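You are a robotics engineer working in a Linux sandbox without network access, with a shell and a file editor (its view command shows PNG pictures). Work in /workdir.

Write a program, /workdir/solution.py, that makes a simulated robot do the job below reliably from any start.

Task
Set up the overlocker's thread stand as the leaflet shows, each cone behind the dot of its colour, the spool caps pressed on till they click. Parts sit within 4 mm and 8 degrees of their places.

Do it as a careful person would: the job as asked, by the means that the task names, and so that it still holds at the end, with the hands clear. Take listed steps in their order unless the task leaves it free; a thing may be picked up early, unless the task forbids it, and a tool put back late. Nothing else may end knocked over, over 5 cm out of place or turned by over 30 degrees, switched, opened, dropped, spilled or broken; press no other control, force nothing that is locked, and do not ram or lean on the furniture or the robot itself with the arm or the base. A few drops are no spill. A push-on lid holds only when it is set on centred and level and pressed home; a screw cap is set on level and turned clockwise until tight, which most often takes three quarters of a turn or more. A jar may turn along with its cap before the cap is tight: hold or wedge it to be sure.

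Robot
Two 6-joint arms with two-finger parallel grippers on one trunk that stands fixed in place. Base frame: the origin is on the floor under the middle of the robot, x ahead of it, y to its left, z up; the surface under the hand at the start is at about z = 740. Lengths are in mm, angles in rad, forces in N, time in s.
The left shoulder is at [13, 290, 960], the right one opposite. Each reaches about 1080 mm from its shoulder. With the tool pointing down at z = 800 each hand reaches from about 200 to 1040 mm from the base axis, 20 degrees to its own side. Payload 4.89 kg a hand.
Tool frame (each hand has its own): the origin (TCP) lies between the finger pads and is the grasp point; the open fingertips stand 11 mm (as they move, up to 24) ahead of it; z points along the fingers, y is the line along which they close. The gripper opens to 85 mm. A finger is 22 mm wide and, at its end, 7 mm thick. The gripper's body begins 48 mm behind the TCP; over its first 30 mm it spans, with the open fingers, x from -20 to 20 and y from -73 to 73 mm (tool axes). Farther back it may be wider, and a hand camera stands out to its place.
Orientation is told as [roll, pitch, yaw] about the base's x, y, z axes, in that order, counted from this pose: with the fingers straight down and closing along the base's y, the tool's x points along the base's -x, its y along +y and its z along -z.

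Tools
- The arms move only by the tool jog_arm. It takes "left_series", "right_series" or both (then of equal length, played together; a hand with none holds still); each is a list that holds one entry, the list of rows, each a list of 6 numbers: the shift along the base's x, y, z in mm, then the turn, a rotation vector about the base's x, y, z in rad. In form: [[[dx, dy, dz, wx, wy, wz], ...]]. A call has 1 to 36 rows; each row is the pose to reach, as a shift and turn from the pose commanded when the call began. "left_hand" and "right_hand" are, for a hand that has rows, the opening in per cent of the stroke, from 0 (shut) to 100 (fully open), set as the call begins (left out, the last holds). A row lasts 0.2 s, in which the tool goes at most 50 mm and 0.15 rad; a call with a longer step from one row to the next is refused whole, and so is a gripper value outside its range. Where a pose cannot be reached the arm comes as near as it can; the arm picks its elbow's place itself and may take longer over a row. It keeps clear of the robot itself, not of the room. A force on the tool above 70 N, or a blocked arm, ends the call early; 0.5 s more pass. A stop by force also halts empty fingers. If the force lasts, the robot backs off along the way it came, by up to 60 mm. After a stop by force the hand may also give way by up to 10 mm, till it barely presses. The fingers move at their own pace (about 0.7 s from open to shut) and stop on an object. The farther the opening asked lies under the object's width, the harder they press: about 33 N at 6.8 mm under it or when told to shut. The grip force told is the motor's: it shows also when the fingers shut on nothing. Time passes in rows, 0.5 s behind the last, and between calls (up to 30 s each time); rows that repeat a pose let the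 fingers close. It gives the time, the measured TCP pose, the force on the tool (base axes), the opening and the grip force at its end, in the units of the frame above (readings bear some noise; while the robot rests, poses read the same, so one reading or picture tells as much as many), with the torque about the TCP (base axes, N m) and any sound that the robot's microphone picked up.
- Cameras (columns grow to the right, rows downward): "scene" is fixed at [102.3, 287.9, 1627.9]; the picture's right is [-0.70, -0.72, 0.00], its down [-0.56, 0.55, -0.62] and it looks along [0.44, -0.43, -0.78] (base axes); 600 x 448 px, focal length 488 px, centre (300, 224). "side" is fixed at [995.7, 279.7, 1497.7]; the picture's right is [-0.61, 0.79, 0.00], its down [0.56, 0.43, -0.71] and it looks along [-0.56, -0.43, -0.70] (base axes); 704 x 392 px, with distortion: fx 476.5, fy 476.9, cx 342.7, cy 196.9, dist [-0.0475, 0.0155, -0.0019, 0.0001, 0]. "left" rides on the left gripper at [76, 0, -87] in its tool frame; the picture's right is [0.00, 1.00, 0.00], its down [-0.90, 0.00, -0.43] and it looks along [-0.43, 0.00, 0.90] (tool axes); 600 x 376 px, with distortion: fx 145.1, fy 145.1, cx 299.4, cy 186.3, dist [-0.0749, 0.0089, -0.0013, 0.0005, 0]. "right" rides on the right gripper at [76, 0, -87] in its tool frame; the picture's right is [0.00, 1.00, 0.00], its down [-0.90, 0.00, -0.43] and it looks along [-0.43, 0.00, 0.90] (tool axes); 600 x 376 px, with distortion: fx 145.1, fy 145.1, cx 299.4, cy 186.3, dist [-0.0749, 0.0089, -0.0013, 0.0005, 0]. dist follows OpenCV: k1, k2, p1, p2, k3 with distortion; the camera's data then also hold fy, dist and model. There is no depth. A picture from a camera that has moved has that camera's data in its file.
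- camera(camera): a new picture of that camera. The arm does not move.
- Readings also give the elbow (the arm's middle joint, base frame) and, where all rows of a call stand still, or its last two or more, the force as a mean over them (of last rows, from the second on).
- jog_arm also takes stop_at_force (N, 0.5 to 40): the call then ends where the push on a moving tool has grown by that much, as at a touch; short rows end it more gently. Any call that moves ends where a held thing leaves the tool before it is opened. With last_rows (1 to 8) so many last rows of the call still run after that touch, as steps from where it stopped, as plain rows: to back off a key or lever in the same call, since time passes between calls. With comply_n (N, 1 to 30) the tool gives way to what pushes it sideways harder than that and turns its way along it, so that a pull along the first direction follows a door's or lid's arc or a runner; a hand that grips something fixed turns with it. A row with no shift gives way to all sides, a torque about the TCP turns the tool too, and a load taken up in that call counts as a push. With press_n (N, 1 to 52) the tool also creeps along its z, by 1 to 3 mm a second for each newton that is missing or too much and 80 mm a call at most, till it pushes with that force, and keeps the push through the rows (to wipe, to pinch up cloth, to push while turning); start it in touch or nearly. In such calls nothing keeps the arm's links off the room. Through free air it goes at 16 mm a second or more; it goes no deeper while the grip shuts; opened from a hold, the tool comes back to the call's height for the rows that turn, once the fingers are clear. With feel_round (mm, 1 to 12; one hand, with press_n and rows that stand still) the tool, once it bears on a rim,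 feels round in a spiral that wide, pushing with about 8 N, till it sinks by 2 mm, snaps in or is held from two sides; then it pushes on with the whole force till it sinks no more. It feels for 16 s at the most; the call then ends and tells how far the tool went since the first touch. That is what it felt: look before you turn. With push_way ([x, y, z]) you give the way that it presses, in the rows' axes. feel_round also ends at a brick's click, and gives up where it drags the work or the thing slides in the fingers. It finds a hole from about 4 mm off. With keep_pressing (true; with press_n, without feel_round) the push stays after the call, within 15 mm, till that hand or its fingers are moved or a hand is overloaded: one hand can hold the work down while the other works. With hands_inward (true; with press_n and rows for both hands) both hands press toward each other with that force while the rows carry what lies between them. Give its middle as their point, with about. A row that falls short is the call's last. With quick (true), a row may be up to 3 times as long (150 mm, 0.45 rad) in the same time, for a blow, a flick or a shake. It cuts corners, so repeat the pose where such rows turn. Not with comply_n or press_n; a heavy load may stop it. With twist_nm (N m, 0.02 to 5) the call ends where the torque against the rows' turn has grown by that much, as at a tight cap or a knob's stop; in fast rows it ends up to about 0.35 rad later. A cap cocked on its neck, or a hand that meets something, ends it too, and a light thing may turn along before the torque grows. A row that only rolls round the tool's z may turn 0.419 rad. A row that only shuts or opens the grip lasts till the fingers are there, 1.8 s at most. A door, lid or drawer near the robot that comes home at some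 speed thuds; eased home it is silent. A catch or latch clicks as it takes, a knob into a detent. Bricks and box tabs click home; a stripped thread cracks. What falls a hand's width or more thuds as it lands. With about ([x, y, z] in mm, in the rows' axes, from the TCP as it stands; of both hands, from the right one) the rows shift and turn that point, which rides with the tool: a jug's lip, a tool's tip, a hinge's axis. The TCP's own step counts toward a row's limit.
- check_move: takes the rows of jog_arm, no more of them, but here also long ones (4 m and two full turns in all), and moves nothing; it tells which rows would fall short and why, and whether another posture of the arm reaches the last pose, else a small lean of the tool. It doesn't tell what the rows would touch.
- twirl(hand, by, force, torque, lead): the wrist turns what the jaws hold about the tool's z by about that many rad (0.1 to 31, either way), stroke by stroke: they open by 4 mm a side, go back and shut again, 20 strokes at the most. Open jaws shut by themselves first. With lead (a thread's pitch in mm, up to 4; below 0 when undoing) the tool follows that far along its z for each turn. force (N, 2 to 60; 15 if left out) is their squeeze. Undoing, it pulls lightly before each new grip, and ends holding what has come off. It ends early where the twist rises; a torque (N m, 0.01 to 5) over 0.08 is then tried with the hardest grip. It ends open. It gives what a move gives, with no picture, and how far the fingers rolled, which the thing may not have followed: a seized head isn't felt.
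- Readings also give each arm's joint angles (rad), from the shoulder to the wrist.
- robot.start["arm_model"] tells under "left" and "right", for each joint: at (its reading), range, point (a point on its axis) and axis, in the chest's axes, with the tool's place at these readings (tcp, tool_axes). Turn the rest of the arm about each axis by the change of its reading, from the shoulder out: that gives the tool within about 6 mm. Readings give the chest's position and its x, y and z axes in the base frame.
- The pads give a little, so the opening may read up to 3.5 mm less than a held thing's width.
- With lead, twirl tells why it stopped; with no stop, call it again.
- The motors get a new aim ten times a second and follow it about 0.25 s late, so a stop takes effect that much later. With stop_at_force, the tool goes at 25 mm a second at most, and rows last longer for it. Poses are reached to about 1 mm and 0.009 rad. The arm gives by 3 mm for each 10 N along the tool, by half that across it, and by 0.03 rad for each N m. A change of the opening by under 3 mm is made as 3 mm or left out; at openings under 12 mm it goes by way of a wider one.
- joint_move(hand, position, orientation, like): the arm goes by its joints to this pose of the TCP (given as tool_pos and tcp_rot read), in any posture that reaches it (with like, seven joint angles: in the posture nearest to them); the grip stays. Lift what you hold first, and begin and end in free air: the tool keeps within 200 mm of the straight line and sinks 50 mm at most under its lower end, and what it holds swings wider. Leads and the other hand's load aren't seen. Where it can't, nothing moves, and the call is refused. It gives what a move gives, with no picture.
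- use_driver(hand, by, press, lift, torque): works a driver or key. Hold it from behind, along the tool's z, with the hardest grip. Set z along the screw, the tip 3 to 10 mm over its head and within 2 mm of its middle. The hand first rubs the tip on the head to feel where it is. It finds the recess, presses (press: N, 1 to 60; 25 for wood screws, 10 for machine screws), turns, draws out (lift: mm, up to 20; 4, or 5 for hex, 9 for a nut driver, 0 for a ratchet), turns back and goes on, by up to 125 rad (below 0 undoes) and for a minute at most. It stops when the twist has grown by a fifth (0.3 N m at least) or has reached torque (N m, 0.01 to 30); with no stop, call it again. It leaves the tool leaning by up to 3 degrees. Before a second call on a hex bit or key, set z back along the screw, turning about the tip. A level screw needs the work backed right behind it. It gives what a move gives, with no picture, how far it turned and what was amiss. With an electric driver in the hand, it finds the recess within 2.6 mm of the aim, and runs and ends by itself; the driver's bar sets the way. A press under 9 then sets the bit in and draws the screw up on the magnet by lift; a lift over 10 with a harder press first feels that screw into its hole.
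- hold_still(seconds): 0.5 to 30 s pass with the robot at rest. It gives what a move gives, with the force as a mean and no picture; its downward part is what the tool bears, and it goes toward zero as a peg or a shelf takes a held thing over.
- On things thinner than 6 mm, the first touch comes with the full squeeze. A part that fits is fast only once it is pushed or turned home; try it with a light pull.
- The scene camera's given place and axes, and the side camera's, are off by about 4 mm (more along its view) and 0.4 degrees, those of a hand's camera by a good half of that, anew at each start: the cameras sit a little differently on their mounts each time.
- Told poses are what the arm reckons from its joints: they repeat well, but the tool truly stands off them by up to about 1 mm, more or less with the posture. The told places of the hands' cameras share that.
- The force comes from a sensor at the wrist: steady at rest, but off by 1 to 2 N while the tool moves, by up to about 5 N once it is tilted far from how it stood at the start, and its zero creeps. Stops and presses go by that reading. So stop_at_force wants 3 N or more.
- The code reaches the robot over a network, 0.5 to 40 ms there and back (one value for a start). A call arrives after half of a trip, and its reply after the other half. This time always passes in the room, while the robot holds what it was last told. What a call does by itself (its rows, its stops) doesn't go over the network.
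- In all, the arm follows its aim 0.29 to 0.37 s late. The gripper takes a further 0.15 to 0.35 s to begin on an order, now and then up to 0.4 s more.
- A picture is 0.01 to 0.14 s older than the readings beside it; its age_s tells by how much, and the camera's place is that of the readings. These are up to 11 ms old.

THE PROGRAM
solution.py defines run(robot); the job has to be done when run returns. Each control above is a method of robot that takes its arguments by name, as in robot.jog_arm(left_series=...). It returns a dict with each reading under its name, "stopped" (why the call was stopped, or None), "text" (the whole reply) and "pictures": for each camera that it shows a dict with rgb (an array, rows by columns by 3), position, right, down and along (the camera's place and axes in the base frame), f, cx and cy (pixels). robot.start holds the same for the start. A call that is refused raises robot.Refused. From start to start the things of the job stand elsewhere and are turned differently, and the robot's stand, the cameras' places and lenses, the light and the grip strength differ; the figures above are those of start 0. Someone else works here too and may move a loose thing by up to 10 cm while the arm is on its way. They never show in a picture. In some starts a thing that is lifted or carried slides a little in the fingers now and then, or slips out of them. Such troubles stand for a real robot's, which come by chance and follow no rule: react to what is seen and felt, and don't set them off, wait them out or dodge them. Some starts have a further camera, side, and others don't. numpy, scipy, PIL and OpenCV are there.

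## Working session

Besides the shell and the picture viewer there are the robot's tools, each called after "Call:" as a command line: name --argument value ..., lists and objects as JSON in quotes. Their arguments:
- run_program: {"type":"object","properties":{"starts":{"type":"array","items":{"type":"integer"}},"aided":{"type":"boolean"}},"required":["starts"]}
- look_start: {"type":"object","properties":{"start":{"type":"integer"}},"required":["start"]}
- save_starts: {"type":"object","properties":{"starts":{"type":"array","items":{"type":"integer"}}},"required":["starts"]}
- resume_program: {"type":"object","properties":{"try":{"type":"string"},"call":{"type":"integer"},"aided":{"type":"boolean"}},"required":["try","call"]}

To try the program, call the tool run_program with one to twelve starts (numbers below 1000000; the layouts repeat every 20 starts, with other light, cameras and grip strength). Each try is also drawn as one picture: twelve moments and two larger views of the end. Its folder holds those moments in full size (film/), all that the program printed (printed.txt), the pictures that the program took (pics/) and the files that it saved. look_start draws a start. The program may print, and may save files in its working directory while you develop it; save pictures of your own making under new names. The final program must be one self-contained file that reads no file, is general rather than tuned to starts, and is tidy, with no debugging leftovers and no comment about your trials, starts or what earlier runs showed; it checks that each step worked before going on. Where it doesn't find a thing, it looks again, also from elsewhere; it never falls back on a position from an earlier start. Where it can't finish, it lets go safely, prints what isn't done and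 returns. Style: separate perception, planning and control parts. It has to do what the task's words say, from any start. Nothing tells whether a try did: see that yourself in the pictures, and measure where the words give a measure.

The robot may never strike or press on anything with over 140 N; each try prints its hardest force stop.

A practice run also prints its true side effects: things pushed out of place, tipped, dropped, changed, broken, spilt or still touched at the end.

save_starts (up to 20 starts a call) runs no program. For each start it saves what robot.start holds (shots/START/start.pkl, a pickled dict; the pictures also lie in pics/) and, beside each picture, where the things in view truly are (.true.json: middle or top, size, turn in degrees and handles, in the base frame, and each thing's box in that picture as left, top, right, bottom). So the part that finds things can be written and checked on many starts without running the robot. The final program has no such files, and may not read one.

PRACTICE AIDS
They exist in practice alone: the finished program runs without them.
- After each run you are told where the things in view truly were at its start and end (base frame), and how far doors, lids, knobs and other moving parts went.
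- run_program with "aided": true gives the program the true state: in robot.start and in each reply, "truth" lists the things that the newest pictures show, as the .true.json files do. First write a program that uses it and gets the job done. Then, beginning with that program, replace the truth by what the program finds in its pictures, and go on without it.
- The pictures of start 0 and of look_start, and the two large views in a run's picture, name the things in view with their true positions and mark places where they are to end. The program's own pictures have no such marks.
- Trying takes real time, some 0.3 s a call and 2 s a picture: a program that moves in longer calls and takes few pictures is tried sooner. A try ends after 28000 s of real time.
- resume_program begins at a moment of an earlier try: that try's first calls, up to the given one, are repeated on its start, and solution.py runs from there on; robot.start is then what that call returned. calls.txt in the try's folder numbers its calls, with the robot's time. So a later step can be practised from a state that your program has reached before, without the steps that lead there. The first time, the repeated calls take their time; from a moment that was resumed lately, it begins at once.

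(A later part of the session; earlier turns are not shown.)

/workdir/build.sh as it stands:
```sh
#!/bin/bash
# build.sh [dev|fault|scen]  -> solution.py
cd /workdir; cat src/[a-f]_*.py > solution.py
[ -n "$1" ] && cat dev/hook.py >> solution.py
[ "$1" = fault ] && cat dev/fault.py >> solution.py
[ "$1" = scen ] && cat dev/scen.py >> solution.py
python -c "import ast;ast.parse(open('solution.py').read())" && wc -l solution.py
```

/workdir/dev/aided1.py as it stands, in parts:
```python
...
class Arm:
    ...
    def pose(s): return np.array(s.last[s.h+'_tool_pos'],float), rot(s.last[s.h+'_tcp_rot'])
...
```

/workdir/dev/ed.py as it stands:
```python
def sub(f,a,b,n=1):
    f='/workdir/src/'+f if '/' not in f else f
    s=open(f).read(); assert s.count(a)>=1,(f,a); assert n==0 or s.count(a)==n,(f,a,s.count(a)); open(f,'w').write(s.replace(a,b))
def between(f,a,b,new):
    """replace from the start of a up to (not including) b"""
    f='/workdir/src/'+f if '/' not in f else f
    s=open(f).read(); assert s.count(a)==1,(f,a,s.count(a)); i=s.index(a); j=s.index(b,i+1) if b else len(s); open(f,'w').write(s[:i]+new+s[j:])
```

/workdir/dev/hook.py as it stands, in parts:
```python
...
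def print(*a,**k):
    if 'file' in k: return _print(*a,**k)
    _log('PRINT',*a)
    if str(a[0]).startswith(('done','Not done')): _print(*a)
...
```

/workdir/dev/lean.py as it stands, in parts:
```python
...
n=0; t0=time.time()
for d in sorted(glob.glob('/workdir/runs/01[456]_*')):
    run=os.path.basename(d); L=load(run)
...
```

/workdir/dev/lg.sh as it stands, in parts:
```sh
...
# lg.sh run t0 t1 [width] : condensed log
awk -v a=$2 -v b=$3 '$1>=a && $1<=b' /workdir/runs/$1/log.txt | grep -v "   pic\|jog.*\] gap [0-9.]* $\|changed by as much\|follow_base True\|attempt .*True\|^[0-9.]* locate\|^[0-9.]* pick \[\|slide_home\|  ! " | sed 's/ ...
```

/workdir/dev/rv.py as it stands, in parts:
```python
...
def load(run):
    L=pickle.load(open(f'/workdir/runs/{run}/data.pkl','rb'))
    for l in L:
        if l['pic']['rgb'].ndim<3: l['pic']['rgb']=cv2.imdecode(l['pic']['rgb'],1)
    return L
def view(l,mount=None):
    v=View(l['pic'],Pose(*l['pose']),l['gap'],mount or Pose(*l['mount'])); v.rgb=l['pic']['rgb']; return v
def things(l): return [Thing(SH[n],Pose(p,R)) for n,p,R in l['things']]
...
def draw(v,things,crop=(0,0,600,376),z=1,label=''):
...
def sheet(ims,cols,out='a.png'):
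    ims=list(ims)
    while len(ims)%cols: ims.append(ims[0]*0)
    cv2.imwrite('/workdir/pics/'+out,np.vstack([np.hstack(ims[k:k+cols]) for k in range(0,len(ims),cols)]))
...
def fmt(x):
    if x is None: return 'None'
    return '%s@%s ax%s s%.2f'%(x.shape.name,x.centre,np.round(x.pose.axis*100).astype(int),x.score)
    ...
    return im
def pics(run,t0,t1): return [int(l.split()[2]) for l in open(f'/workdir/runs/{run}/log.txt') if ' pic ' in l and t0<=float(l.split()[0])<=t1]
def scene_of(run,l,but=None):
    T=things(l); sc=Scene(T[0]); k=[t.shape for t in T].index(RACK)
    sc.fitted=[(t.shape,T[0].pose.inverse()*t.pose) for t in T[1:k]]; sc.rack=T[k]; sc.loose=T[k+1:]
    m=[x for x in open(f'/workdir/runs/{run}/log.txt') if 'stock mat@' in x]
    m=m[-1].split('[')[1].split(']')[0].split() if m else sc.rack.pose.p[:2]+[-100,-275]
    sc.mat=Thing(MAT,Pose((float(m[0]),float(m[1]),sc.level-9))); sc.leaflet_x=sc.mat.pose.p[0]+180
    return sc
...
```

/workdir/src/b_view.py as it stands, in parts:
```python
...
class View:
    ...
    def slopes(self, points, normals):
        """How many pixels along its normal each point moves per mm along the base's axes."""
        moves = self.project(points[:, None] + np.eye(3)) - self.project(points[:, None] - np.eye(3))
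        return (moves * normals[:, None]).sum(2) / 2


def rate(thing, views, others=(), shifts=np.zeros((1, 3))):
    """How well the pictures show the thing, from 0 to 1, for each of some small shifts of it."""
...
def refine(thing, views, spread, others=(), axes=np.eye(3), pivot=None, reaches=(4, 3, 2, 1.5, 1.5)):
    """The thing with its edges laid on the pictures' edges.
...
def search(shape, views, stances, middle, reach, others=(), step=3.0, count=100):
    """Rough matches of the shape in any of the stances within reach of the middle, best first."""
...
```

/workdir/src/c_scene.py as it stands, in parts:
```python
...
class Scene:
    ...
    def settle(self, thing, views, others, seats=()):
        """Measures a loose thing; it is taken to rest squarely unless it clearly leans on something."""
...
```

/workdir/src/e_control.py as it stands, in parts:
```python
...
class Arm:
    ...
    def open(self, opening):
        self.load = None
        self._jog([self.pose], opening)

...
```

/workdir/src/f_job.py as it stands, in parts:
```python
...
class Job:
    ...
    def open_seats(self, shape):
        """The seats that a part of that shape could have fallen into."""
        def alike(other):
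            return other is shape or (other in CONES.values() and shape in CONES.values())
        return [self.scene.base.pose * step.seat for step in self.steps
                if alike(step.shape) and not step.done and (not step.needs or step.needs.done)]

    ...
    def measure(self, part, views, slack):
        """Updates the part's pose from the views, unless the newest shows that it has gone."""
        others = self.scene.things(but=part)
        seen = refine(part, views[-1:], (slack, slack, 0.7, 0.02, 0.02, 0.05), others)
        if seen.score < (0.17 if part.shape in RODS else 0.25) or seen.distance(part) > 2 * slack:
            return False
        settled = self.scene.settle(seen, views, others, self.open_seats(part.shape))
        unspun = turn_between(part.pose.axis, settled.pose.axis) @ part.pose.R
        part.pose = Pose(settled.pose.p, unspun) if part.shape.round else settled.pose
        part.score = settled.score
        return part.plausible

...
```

```bash
cd /workdir && cat > /tmp/t.py <<'EOF'
exec(open('/workdir/dev/rv.py').read())
run='022_start305'; L=load(run); I=pics(run,229,240); print(I)
V=[view(L[i]) for i in I]; sc=scene_of(run,L[I[-1]])
part=min(sc.loose,key=lambda t:np.linalg.norm(t.centre-[596,281,798])); others=sc.things(but=part)
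print(fmt(part))
seen=refine(part,V[-1:],(1.5,1.5,.7,.02,.02,.05),others); print('seen',fmt(seen),seen.pose.axis*100)
for st in (part,seen): 
    r=sc.settle(st,V,others); print(fmt(r),[round(float(rate(r,[v],others)[0]),2) for v in V])
sheet([draw(v,[t],(240,110,360,230),4) for t in (part,r) for v in V],3)
EOF
python3 /tmp/t.py
```

```text
[22, 23, 24]
spindle@[596.1 281.2 798.3] ax[  0   0 100] s0.00
seen spindle@[595.9 282.8 798. ] ax[ -1   1 100] s0.69 [ -0.8   0.8 100. ]
spindle@[596.1 281.3 798.2] ax[  0   0 100] s0.68 [0.88, 0.68, 0.61]
spindle@[596.1 283.7 798.2] ax[  0   0 100] s0.62 [0.18, 0.71, 0.73]
```

```bash
cd /workdir && cat > /tmp/e3.py <<'EOF'
exec(open('/workdir/dev/ed.py').read())
sub('f_job.py','''        settled = self.scene.settle(seen, views, others, self.open_seats(part.shape))
''','''        settled = max((self.scene.settle(start, views, others, self.open_seats(part.shape))
                       for start in (part, seen)), key=lambda fit: fit.score)
''')
EOF
python3 /tmp/e3.py && ./build.sh dev
rm -rf runs/022_start30[0134789] runs/022_start310
```

```text
2224 solution.py
```

Call:
run_program --starts '[300,301,303,304,307,308,309,310,312,313]' --aided true

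```text
start 300: the program ran to its end; ended at 648 s after 392 calls; force stops 0; side effects: none; picture: runs/023_start300/film.png
truly, at the start (base frame, mm): thread stand base middle [545.0, -140.0, 761.0], turned -90.0 degrees; spindle middle [595.0, 225.0, 797.0], turned -90.0 degrees; cone holder middle [338.0, -417.0, 762.0], turned -74.0 degrees; overlocker cone middle [395.0, 70.0, 782.0], turned -90.0 degrees; spindle middle [595.0, 180.0, 797.0], turned -90.0 degrees; cone holder middle [450.0, -508.0, 762.0], turned 163.0 degrees; overlocker cone middle [485.0, 150.0, 782.0], turned -90.0 degrees; spindle middle [595.0, 135.0, 797.0], turned -90.0 degrees; cone holder middle [636.0, -490.0, 762.0], turned 180.0 degrees; overlocker cone middle [495.0, 60.0, 782.0], turned -90.0 degrees; spindle middle [595.0, 90.0, 797.0], turned -90.0 degrees; cone holder middle [442.0, -374.0, 762.0], turned -170.0 degrees; overlocker cone middle [395.0, 160.0, 782.0], turned -90.0 degrees; square mast middle [595.0, 45.0, 824.0], turned -90.0 degrees; thread guide middle [401.0, -140.0, 759.0], turned -90.0 degrees; spool cap middle [550.0, -340.0, 760.0], turned -90.0 degrees
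truly, at the end (base frame, mm): thread stand base middle [545.0, -140.0, 761.0], turned -90.0 degrees; spindle middle [537.0, -236.0, 803.0], turned -90.0 degrees; cone holder middle [537.0, -172.0, 786.0], turned -52.0 degrees; overlocker cone middle [537.0, -43.0, 810.0], turned -90.0 degrees; spindle middle [537.0, -172.0, 803.0], turned -89.0 degrees; cone holder middle [538.0, -44.0, 786.0], turned -169.0 degrees; overlocker cone middle [537.0, -107.0, 810.0], turned -90.0 degrees; spindle middle [537.0, -108.0, 803.0], turned -90.0 degrees; cone holder middle [537.0, -108.0, 786.0], turned -105.0 degrees; overlocker cone middle [537.0, -172.0, 810.0], turned -88.0 degrees; spindle middle [537.0, -44.0, 803.0], turned -90.0 degrees; cone holder middle [537.0, -236.0, 786.0], turned -140.0 degrees; overlocker cone middle [537.0, -236.0, 810.0], turned -90.0 degrees; square mast middle [581.0, -140.0, 830.0], turned -90.0 degrees; thread guide middle [562.0, -140.0, 899.0], turned -90.0 degrees; spool cap middle [537.0, -236.0, 848.0], turned -75.0 degrees
done 18/18 clock 648 cpu 48 calls 392 pics 102 taps {}

start 301: the program ran to its end; ended at 670 s after 410 calls; force stops 0; side effects: none; picture: runs/023_start301/film.png
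truly, at the start (base frame, mm): thread stand base middle [445.0, -90.0, 761.0], turned -90.0 degrees; spindle middle [495.0, 275.0, 797.0], turned -90.0 degrees; cone holder middle [284.0, -304.0, 762.0], turned 150.0 degrees; overlocker cone middle [295.0, 120.0, 782.0], turned -90.0 degrees; spindle middle [495.0, 230.0, 797.0], turned -90.0 degrees; cone holder middle [236.0, -397.0, 762.0], turned 150.0 degrees; overlocker cone middle [385.0, 200.0, 782.0], turned -90.0 degrees; spindle middle [495.0, 185.0, 797.0], turned -90.0 degrees; cone holder middle [396.0, -389.0, 762.0], turned -1.0 degrees; overlocker cone middle [395.0, 110.0, 782.0], turned -90.0 degrees; spindle middle [495.0, 140.0, 797.0], turned -90.0 degrees; cone holder middle [526.0, -466.0, 762.0], turned 31.0 degrees; overlocker cone middle [295.0, 210.0, 782.0], turned -90.0 degrees; square mast middle [495.0, 95.0, 824.0], turned -90.0 degrees; thread guide middle [301.0, -90.0, 759.0], turned -90.0 degrees; spool cap middle [450.0, -290.0, 760.0], turned -90.0 degrees
truly, at the end (base frame, mm): thread stand base middle [445.0, -90.0, 761.0], turned -90.0 degrees; spindle middle [437.0, -186.0, 803.0], turned -90.0 degrees; cone holder middle [438.0, -185.0, 786.0], turned 164.0 degrees; overlocker cone middle [437.0, 7.0, 810.0], turned -90.0 degrees; spindle middle [437.0, -122.0, 803.0], turned -90.0 degrees; overlocker cone middle [438.0, -57.0, 810.0], turned -90.0 degrees; spindle middle [437.0, -58.0, 803.0], turned -90.0 degrees; cone holder middle [437.0, -122.0, 786.0], turned 13.0 degrees; overlocker cone middle [438.0, -122.0, 810.0], turned -90.0 degrees; spindle middle [437.0, 6.0, 803.0], turned -90.0 degrees; cone holder middle [437.0, 6.0, 786.0], turned 60.0 degrees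; overlocker cone middle [438.0, -185.0, 810.0], turned -90.0 degrees; square mast middle [481.0, -90.0, 830.0], turned -90.0 degrees; thread guide middle [462.0, -90.0, 899.0], turned -90.0 degrees; spool cap middle [437.0, -186.0, 848.0], turned -90.0 degrees; spool cap middle [437.0, -58.0, 848.0], turned -89.0 degrees
done 18/18 clock 670 cpu 48 calls 410 pics 102 taps {}

start 303: the program ran to its end; ended at 631 s after 398 calls; force stops 0; side effects: none; picture: runs/023_start303/film.png
truly, at the start (base frame, mm): thread stand base middle [495.0, -40.0, 761.0], turned -90.0 degrees; spindle middle [545.0, 325.0, 797.0], turned -90.0 degrees; cone holder middle [290.0, -307.0, 762.0], turned -179.0 degrees; overlocker cone middle [345.0, 170.0, 782.0], turned -90.0 degrees; spindle middle [545.0, 280.0, 797.0], turned -90.0 degrees; cone holder middle [549.0, -389.0, 762.0], turned -147.0 degrees; overlocker cone middle [470.0, 249.0, 782.0], turned -5.0 degrees; spindle middle [545.0, 235.0, 797.0], turned -90.0 degrees; cone holder middle [368.0, -247.0, 762.0], turned -12.0 degrees; overlocker cone middle [445.0, 160.0, 782.0], turned -90.0 degrees; spindle middle [545.0, 190.0, 797.0], turned -90.0 degrees; cone holder middle [396.0, -399.0, 762.0], turned -123.0 degrees; overlocker cone middle [330.0, 243.0, 782.0], turned 19.0 degrees; square mast middle [545.0, 145.0, 824.0], turned -90.0 degrees; thread guide middle [364.0, 19.0, 759.0], turned -90.0 degrees; spool cap middle [500.0, -240.0, 760.0], turned -90.0 degrees
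truly, at the end (base frame, mm): thread stand base middle [495.0, -40.0, 761.0], turned -90.0 degrees; spindle middle [487.0, -136.0, 803.0], turned -91.0 degrees; cone holder middle [487.0, -72.0, 786.0], turned -158.0 degrees; overlocker cone middle [487.0, 56.0, 810.0], turned -90.0 degrees; spindle middle [487.0, -72.0, 803.0], turned -89.0 degrees; cone holder middle [487.0, -8.0, 786.0], turned -148.0 degrees; overlocker cone middle [487.0, -7.0, 810.0], turned -5.0 degrees; spindle middle [487.0, -8.0, 803.0], turned -90.0 degrees; cone holder middle [487.0, -136.0, 786.0], turned -13.0 degrees; overlocker cone middle [487.0, -71.0, 810.0], turned -91.0 degrees; spindle middle [487.0, 56.0, 803.0], turned -90.0 degrees; cone holder middle [487.0, 56.0, 786.0], turned -92.0 degrees; overlocker cone middle [488.0, -136.0, 810.0], turned 17.0 degrees; square mast middle [531.0, -40.0, 830.0], turned -90.0 degrees; thread guide middle [511.0, -40.0, 899.0], turned -90.0 degrees; spool cap middle [487.0, -136.0, 848.0], turned -90.0 degrees
done 18/18 clock 631 cpu 46 calls 398 pics 102 taps {}

start 304: the program ran to its end; ended at 720 s after 456 calls; force stops 0; side effects: none; picture: runs/023_start304/film.png
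truly, at the start (base frame, mm): thread stand base middle [495.0, -40.0, 761.0], turned -90.0 degrees; spindle middle [545.0, 325.0, 797.0], turned -90.0 degrees; cone holder middle [279.0, -253.0, 761.0], turned -57.0 degrees; overlocker cone middle [345.0, 170.0, 782.0], turned -90.0 degrees; spindle middle [545.0, 280.0, 797.0], turned -90.0 degrees; cone holder middle [376.0, -328.0, 762.0], turned -38.0 degrees; overlocker cone middle [464.0, 250.0, 782.0], turned 115.0 degrees; spindle middle [545.0, 235.0, 797.0], turned -90.0 degrees; cone holder middle [377.0, -254.0, 762.0], turned 159.0 degrees; overlocker cone middle [445.0, 160.0, 782.0], turned -90.0 degrees; spindle middle [545.0, 190.0, 797.0], turned -90.0 degrees; cone holder middle [485.0, -380.0, 762.0], turned -125.0 degrees; overlocker cone middle [330.0, 252.0, 782.0], turned -169.0 degrees; square mast middle [545.0, 145.0, 824.0], turned -90.0 degrees; thread guide middle [383.0, -33.0, 759.0], turned -98.0 degrees; spool cap middle [500.0, -240.0, 760.0], turned -90.0 degrees
truly, at the end (base frame, mm): thread stand base middle [495.0, -40.0, 761.0], turned -90.0 degrees; spindle middle [487.0, -136.0, 803.0], turned -90.0 degrees; cone holder middle [487.0, -72.0, 786.0], turned -8.0 degrees; overlocker cone middle [488.0, 56.0, 810.0], turned -90.0 degrees; spindle middle [487.0, -72.0, 803.0], turned -89.0 degrees; cone holder middle [487.0, -7.0, 786.0], turned -68.0 degrees; overlocker cone middle [488.0, -7.0, 810.0], turned 115.0 degrees; spindle middle [487.0, -8.0, 803.0], turned -90.0 degrees; cone holder middle [487.0, -136.0, 786.0], turned 128.0 degrees; overlocker cone middle [488.0, -71.0, 810.0], turned -90.0 degrees; spindle middle [487.0, 57.0, 803.0], turned -91.0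 degrees; cone holder middle [487.0, 57.0, 786.0], turned -155.0 degrees; overlocker cone middle [487.0, -136.0, 810.0], turned -169.0 degrees; square mast middle [531.0, -40.0, 830.0], turned -90.0 degrees; thread guide middle [512.0, -40.0, 899.0], turned -90.0 degrees; spool cap middle [487.0, -136.0, 848.0], turned -75.0 degrees
done 18/18 clock 720 cpu 57 calls 456 pics 115 taps {}

start 307: the program ran to its end; ended at 721 s after 432 calls; force stops 0; side effects: none; picture: runs/023_start307/film.png
truly, at the start (base frame, mm): thread stand base middle [645.0, 10.0, 761.0], turned -90.0 degrees; spindle middle [695.0, 375.0, 797.0], turned -90.0 degrees; cone holder middle [558.0, -246.0, 762.0], turned 10.0 degrees; overlocker cone middle [495.0, 220.0, 782.0], turned -90.0 degrees; spindle middle [695.0, 330.0, 797.0], turned -90.0 degrees; cone holder middle [474.0, -257.0, 762.0], turned 100.0 degrees; overlocker cone middle [585.0, 300.0, 782.0], turned -90.0 degrees; spindle middle [695.0, 285.0, 797.0], turned -90.0 degrees; cone holder middle [738.0, -359.0, 762.0], turned -94.0 degrees; overlocker cone middle [595.0, 210.0, 782.0], turned -90.0 degrees; spindle middle [695.0, 240.0, 797.0], turned -90.0 degrees; cone holder middle [546.0, -367.0, 762.0], turned 169.0 degrees; overlocker cone middle [498.0, 324.0, 782.0], turned 8.0 degrees; square mast middle [695.0, 195.0, 824.0], turned -90.0 degrees; thread guide middle [501.0, 10.0, 759.0], turned -90.0 degrees; spool cap middle [650.0, -190.0, 760.0], turned -90.0 degrees
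truly, at the end (base frame, mm): thread stand base middle [645.0, 10.0, 761.0], turned -90.0 degrees; spindle middle [637.0, -86.0, 803.0], turned -90.0 degrees; cone holder middle [637.0, -87.0, 786.0], turned 40.0 degrees; overlocker cone middle [637.0, 107.0, 810.0], turned -89.0 degrees; spindle middle [637.0, -22.0, 803.0], turned -90.0 degrees; cone holder middle [637.0, -22.0, 786.0], turned 127.0 degrees; overlocker cone middle [637.0, 42.0, 810.0], turned -89.0 degrees; spindle middle [637.0, 42.0, 803.0], turned -90.0 degrees; cone holder middle [637.0, 42.0, 786.0], turned -19.0 degrees; overlocker cone middle [637.0, -22.0, 810.0], turned -90.0 degrees; spindle middle [637.0, 106.0, 803.0], turned -89.0 degrees; cone holder middle [637.0, 106.0, 786.0], turned -161.0 degrees; overlocker cone middle [637.0, -87.0, 810.0], turned 9.0 degrees; square mast middle [681.0, 10.0, 830.0], turned -90.0 degrees; thread guide middle [662.0, 10.0, 899.0], turned -90.0 degrees; spool cap middle [637.0, -86.0, 848.0], turned -105.0 degrees
done 18/18 clock 721 cpu 55 calls 432 pics 111 taps {}

start 308: the program ran to its end; ended at 843 s after 497 calls; force stops 0; side effects: none; picture: runs/023_start308/film.png
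truly, at the start (base frame, mm): thread stand base middle [495.0, -90.0, 761.0], turned -90.0 degrees; spindle middle [545.0, 275.0, 797.0], turned -90.0 degrees; cone holder middle [390.0, -449.0, 762.0], turned -28.0 degrees; overlocker cone middle [345.0, 120.0, 782.0], turned -90.0 degrees; spindle middle [545.0, 230.0, 797.0], turned -90.0 degrees; cone holder middle [292.0, -421.0, 762.0], turned -67.0 degrees; overlocker cone middle [452.0, 207.0, 782.0], turned -157.0 degrees; spindle middle [545.0, 185.0, 797.0], turned -90.0 degrees; cone holder middle [375.0, -302.0, 762.0], turned 20.0 degrees; overlocker cone middle [429.0, 94.0, 782.0], turned 168.0 degrees; spindle middle [545.0, 140.0, 797.0], turned -90.0 degrees; cone holder middle [465.0, -418.0, 762.0], turned 70.0 degrees; overlocker cone middle [345.0, 210.0, 782.0], turned -90.0 degrees; square mast middle [545.0, 95.0, 824.0], turned -90.0 degrees; thread guide middle [369.0, -64.0, 759.0], turned -81.0 degrees; spool cap middle [500.0, -290.0, 760.0], turned -90.0 degrees
truly, at the end (base frame, mm): thread stand base middle [495.0, -90.0, 761.0], turned -90.0 degrees; spindle middle [487.0, -186.0, 803.0], turned -78.0 degrees; cone holder middle [487.0, -58.0, 786.0], turned -57.0 degrees; overlocker cone middle [487.0, 6.0, 810.0], turned -89.0 degrees; spindle middle [487.0, -122.0, 803.0], turned -33.0 degrees; cone holder middle [487.0, 6.0, 786.0], turned -6.0 degrees; overlocker cone middle [487.0, -58.0, 810.0], turned -157.0 degrees; spindle middle [487.0, -58.0, 803.0], turned -90.0 degrees; cone holder middle [487.0, -186.0, 786.0], turned -9.0 degrees; overlocker cone middle [487.0, -122.0, 810.0], turned 166.0 degrees; spindle middle [487.0, 6.0, 803.0], turned -91.0 degrees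; cone holder middle [487.0, -122.0, 786.0], turned 53.0 degrees; overlocker cone middle [488.0, -186.0, 810.0], turned -90.0 degrees; square mast middle [531.0, -90.0, 830.0], turned -90.0 degrees; thread guide middle [511.0, -89.0, 899.0], turned -90.0 degrees; spool cap middle [487.0, -186.0, 848.0], turned -105.0 degrees
done 18/18 clock 843 cpu 64 calls 497 pics 123 taps {}

start 309: the program ran to its end; ended at 889 s after 541 calls; force stops 0; side effects: none; picture: runs/023_start309/film.png
truly, at the start (base frame, mm): thread stand base middle [444.0, 52.0, 761.0], turned -90.0 degrees; spindle middle [492.0, 418.0, 797.0], turned -90.0 degrees; cone holder middle [274.0, -314.0, 762.0], turned 141.0 degrees; overlocker cone middle [287.0, 280.0, 782.0], turned -59.0 degrees; spindle middle [492.0, 373.0, 797.0], turned -90.0 degrees; cone holder middle [353.0, -317.0, 762.0], turned -20.0 degrees; overlocker cone middle [418.0, 343.0, 782.0], turned 99.0 degrees; spindle middle [493.0, 328.0, 797.0], turned -90.0 degrees; cone holder middle [439.0, -296.0, 762.0], turned 135.0 degrees; overlocker cone middle [393.0, 252.0, 782.0], turned -90.0 degrees; spindle middle [493.0, 283.0, 797.0], turned -90.0 degrees; cone holder middle [528.0, -309.0, 762.0], turned 141.0 degrees; overlocker cone middle [293.0, 352.0, 782.0], turned -90.0 degrees; square mast middle [493.0, 238.0, 824.0], turned -90.0 degrees; thread guide middle [300.0, 52.0, 759.0], turned -90.0 degrees; spool cap middle [450.0, -147.0, 760.0], turned -90.0 degrees
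truly, at the end (base frame, mm): thread stand base middle [444.0, 52.0, 761.0], turned -90.0 degrees; spindle middle [437.0, -44.0, 803.0], turned -90.0 degrees; cone holder middle [436.0, 149.0, 786.0], turned 158.0 degrees; overlocker cone middle [436.0, 149.0, 810.0], turned 139.0 degrees; spindle middle [437.0, 21.0, 803.0], turned -90.0 degrees; cone holder middle [436.0, 85.0, 786.0], turned -36.0 degrees; overlocker cone middle [436.0, 85.0, 810.0], turned 100.0 degrees; spindle middle [436.0, 84.0, 803.0], turned -91.0 degrees; cone holder middle [437.0, -44.0, 786.0], turned 157.0 degrees; overlocker cone middle [437.0, 21.0, 810.0], turned -90.0 degrees; spindle middle [436.0, 148.0, 803.0], turned -90.0 degrees; cone holder middle [436.0, 21.0, 786.0], turned 141.0 degrees; overlocker cone middle [437.0, -43.0, 810.0], turned -104.0 degrees; square mast middle [480.0, 52.0, 830.0], turned -90.0 degrees; thread guide middle [461.0, 52.0, 899.0], turned -89.0 degrees; spool cap middle [437.0, -44.0, 848.0], turned -105.0 degrees
done 18/18 clock 889 cpu 77 calls 541 pics 134 taps {}

start 310: the program ran to its end; ended at 697 s after 429 calls; force stops 0; side effects: none; picture: runs/023_start310/film.png
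truly, at the start (base frame, mm): thread stand base middle [445.0, 10.0, 761.0], turned -90.0 degrees; spindle middle [495.0, 375.0, 797.0], turned -90.0 degrees; cone holder middle [388.0, -209.0, 762.0], turned 135.0 degrees; overlocker cone middle [295.0, 220.0, 782.0], turned -90.0 degrees; spindle middle [495.0, 330.0, 797.0], turned -90.0 degrees; cone holder middle [346.0, -368.0, 762.0], turned 54.0 degrees; overlocker cone middle [368.0, 300.0, 782.0], turned -165.0 degrees; spindle middle [495.0, 285.0, 797.0], turned -90.0 degrees; cone holder middle [544.0, -354.0, 762.0], turned -9.0 degrees; overlocker cone middle [395.0, 210.0, 782.0], turned -90.0 degrees; spindle middle [495.0, 240.0, 797.0], turned -90.0 degrees; cone holder middle [433.0, -329.0, 762.0], turned -116.0 degrees; overlocker cone middle [295.0, 310.0, 782.0], turned -90.0 degrees; square mast middle [495.0, 195.0, 824.0], turned -90.0 degrees; thread guide middle [303.0, 52.0, 759.0], turned -85.0 degrees; spool cap middle [450.0, -190.0, 760.0], turned -90.0 degrees
truly, at the end (base frame, mm): thread stand base middle [445.0, 10.0, 761.0], turned -90.0 degrees; spindle middle [437.0, -86.0, 803.0], turned -101.0 degrees; cone holder middle [437.0, -86.0, 786.0], turned 136.0 degrees; overlocker cone middle [437.0, 107.0, 810.0], turned -90.0 degrees; spindle middle [437.0, -22.0, 803.0], turned -90.0 degrees; cone holder middle [437.0, 106.0, 786.0], turned 40.0 degrees; overlocker cone middle [437.0, 42.0, 810.0], turned -165.0 degrees; spindle middle [437.0, 42.0, 803.0], turned -90.0 degrees; cone holder middle [437.0, 42.0, 786.0], turned 37.0 degrees; overlocker cone middle [437.0, -22.0, 810.0], turned -90.0 degrees; spindle middle [437.0, 106.0, 803.0], turned -90.0 degrees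; cone holder middle [437.0, -22.0, 786.0], turned -128.0 degrees; overlocker cone middle [436.0, -86.0, 810.0], turned -120.0 degrees; square mast middle [481.0, 10.0, 830.0], turned -90.0 degrees; thread guide middle [461.0, 10.0, 899.0], turned -90.0 degrees; spool cap middle [437.0, -86.0, 848.0], turned -105.0 degrees
done 18/18 clock 697 cpu 53 calls 429 pics 111 taps {}

start 312: the program ran to its end; ended at 794 s after 483 calls; force stops 0; side effects: none; picture: runs/023_start312/film.png
truly, at the start (base frame, mm): thread stand base middle [495.0, -90.0, 761.0], turned -90.0 degrees; spindle middle [545.0, 275.0, 797.0], turned -90.0 degrees; cone holder middle [408.0, -440.0, 762.0], turned 138.0 degrees; overlocker cone middle [345.0, 120.0, 782.0], turned -90.0 degrees; spindle middle [545.0, 230.0, 797.0], turned -90.0 degrees; cone holder middle [335.0, -457.0, 762.0], turned -15.0 degrees; overlocker cone middle [435.0, 200.0, 782.0], turned -90.0 degrees; spindle middle [545.0, 185.0, 797.0], turned -90.0 degrees; cone holder middle [425.0, -290.0, 762.0], turned -90.0 degrees; overlocker cone middle [445.0, 110.0, 782.0], turned -90.0 degrees; spindle middle [545.0, 140.0, 797.0], turned -90.0 degrees; cone holder middle [584.0, -465.0, 762.0], turned 65.0 degrees; overlocker cone middle [345.0, 210.0, 782.0], turned -90.0 degrees; square mast middle [545.0, 95.0, 824.0], turned -90.0 degrees; thread guide middle [353.0, -60.0, 759.0], turned -118.0 degrees; spool cap middle [500.0, -290.0, 760.0], turned -90.0 degrees
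truly, at the end (base frame, mm): thread stand base middle [495.0, -90.0, 761.0], turned -90.0 degrees; spindle middle [487.0, -186.0, 803.0], turned -90.0 degrees; cone holder middle [488.0, -122.0, 786.0], turned 123.0 degrees; overlocker cone middle [488.0, 6.0, 810.0], turned -90.0 degrees; spindle middle [487.0, -122.0, 803.0], turned -91.0 degrees; cone holder middle [487.0, 6.0, 786.0], turned -11.0 degrees; overlocker cone middle [488.0, -57.0, 810.0], turned -90.0 degrees; spindle middle [487.0, -58.0, 803.0], turned -89.0 degrees; cone holder middle [487.0, -186.0, 786.0], turned -105.0 degrees; overlocker cone middle [488.0, -122.0, 810.0], turned -90.0 degrees; spindle middle [487.0, 6.0, 803.0], turned -89.0 degrees; cone holder middle [487.0, -58.0, 786.0], turned 96.0 degrees; overlocker cone middle [488.0, -186.0, 810.0], turned -90.0 degrees; square mast middle [531.0, -90.0, 830.0], turned -90.0 degrees; thread guide middle [512.0, -90.0, 899.0], turned -90.0 degrees; spool cap middle [487.0, -186.0, 848.0], turned -105.0 degrees
done 18/18 clock 794 cpu 65 calls 483 pics 121 taps {}

start 313: the program ran to its end; ended at 806 s after 485 calls; force stops 0; side effects: none; picture: runs/023_start313/film.png
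truly, at the start (base frame, mm): thread stand base middle [495.0, -90.0, 761.0], turned -90.0 degrees; spindle middle [545.0, 275.0, 797.0], turned -90.0 degrees; cone holder middle [486.0, -434.0, 762.0], turned 69.0 degrees; overlocker cone middle [345.0, 120.0, 782.0], turned -90.0 degrees; spindle middle [545.0, 230.0, 797.0], turned -90.0 degrees; cone holder middle [388.0, -364.0, 762.0], turned -108.0 degrees; overlocker cone middle [435.0, 200.0, 782.0], turned -90.0 degrees; spindle middle [545.0, 185.0, 797.0], turned -90.0 degrees; cone holder middle [294.0, -314.0, 762.0], turned 91.0 degrees; overlocker cone middle [427.0, 92.0, 782.0], turned -34.0 degrees; spindle middle [545.0, 140.0, 797.0], turned -90.0 degrees; cone holder middle [374.0, -462.0, 762.0], turned 139.0 degrees; overlocker cone middle [345.0, 210.0, 782.0], turned -90.0 degrees; square mast middle [545.0, 95.0, 824.0], turned -90.0 degrees; thread guide middle [351.0, -90.0, 759.0], turned -90.0 degrees; spool cap middle [500.0, -290.0, 760.0], turned -90.0 degrees
truly, at the end (base frame, mm): thread stand base middle [495.0, -90.0, 761.0], turned -90.0 degrees; spindle middle [487.0, -186.0, 803.0], turned -90.0 degrees; cone holder middle [487.0, 6.0, 786.0], turned 37.0 degrees; overlocker cone middle [487.0, 6.0, 810.0], turned -86.0 degrees; spindle middle [487.0, -122.0, 803.0], turned -90.0 degrees; cone holder middle [487.0, -122.0, 786.0], turned -98.0 degrees; overlocker cone middle [488.0, -57.0, 810.0], turned -90.0 degrees; spindle middle [487.0, -58.0, 803.0], turned -90.0 degrees; cone holder middle [488.0, -58.0, 786.0], turned 137.0 degrees; overlocker cone middle [488.0, -122.0, 810.0], turned -34.0 degrees; spindle middle [487.0, 6.0, 803.0], turned -113.0 degrees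; cone holder middle [487.0, -186.0, 786.0], turned -113.0 degrees; overlocker cone middle [487.0, -186.0, 810.0], turned -90.0 degrees; square mast middle [531.0, -90.0, 830.0], turned -90.0 degrees; thread guide middle [512.0, -90.0, 899.0], turned -90.0 degrees; spool cap middle [487.0, -186.0, 848.0], turned -105.0 degrees
done 18/18 clock 806 cpu 64 calls 485 pics 123 taps {'spindle': 1}
```

```bash
cd /workdir; grep -H PRINT runs/023_*/log.txt | grep -v "done 18" | sed 's/runs.023_start//; s/.log.txt//; s/ mm along the base//' | cut -c1-200; cat > dev/final.py <<'EOF'
"""final.py prefix: checks the last truth of aided runs (all parts seen at any time after being seated) and lists min-margins"""
import sys,glob,re
import numpy as np
for d in sorted(glob.glob('/workdir/runs/'+sys.argv[1]+'*')):
    try: T=open(d+'/log.txt').read().split('\n')
    except OSError: continue
    F=[]; 
    for x in T:
        m=re.search(r' F \[([^]]*)\]',x)
        if m: F.append((np.linalg.norm([float(v) for v in m[1].split(',')]),x.split()[0]))
    st=[x for x in T if 'jog' in x and ("['" in x) and 'changed by as much' not in x and 'snap' not in x]
    print(d[-12:],'maxF %.0f@%s'%max(F),[re.sub(r' +',' ',x.split()[0]+' '+x.split("['")[1])[:70] for x in st][:6])
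EOF
python3 dev/final.py 023
```

```text
304:313.5 PRINT cone holder at -32: the cone holder has moved
304:319.4 PRINT cone holder at -32: the cone holder is no longer there
307:300.3 PRINT cone holder at -32: the cone holder has moved
307:306.4 PRINT cone holder at -32: the cone holder is no longer there
308:156.8 PRINT spindle at -32: the spindle slipped out of the fingers
309:479.8 PRINT yellow cone at +96: the yellow cone slipped out of the fingers
309:568.4 PRINT yellow cone at +96: the yellow cone is no longer there
309:733.8 PRINT spool cap at -32: the spool cap is no longer there
310:290.4 PRINT cone holder at -32: the cone holder has moved
310:296.6 PRINT cone holder at -32: the cone holder is no longer there
312:234.7 PRINT cone holder at +96: the cone holder has moved
312:241.0 PRINT cone holder at +96: the cone holder is no longer there
312:730.7 PRINT thread guide at +0: the thread guide slipped out of the fingers
313:270.8 PRINT cone holder at +96: the cone holder has shifted in the fingers
313:372.1 PRINT cone holder at -96: the cone holder is no longer there
313:545.5 PRINT yellow cone at +96: the yellow cone slipped out of the fingers
023_start300 maxF 2@162.6 []
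023_start301 maxF 2@534.0 []
023_start303 maxF 2@157.5 []
023_start304 maxF 3@607.4 []
023_start307 maxF 2@326.7 []
023_start308 maxF 4@324.4 ['156.8 stopped in row 16 (left hand): the held thing left the tool; the']
023_start309 maxF 6@474.6 ["479.8 heard: thud', 'stopped in row 17 (left hand): the held thing lef"]
023_start310 maxF 2@606.9 []
023_start312 maxF 3@665.2 ['730.7 stopped in row 16 (right hand): the held thing left the tool; th']
023_start313 maxF 3@702.8 ['545.5 stopped in row 10 (left hand): the held thing left the tool; the']
```

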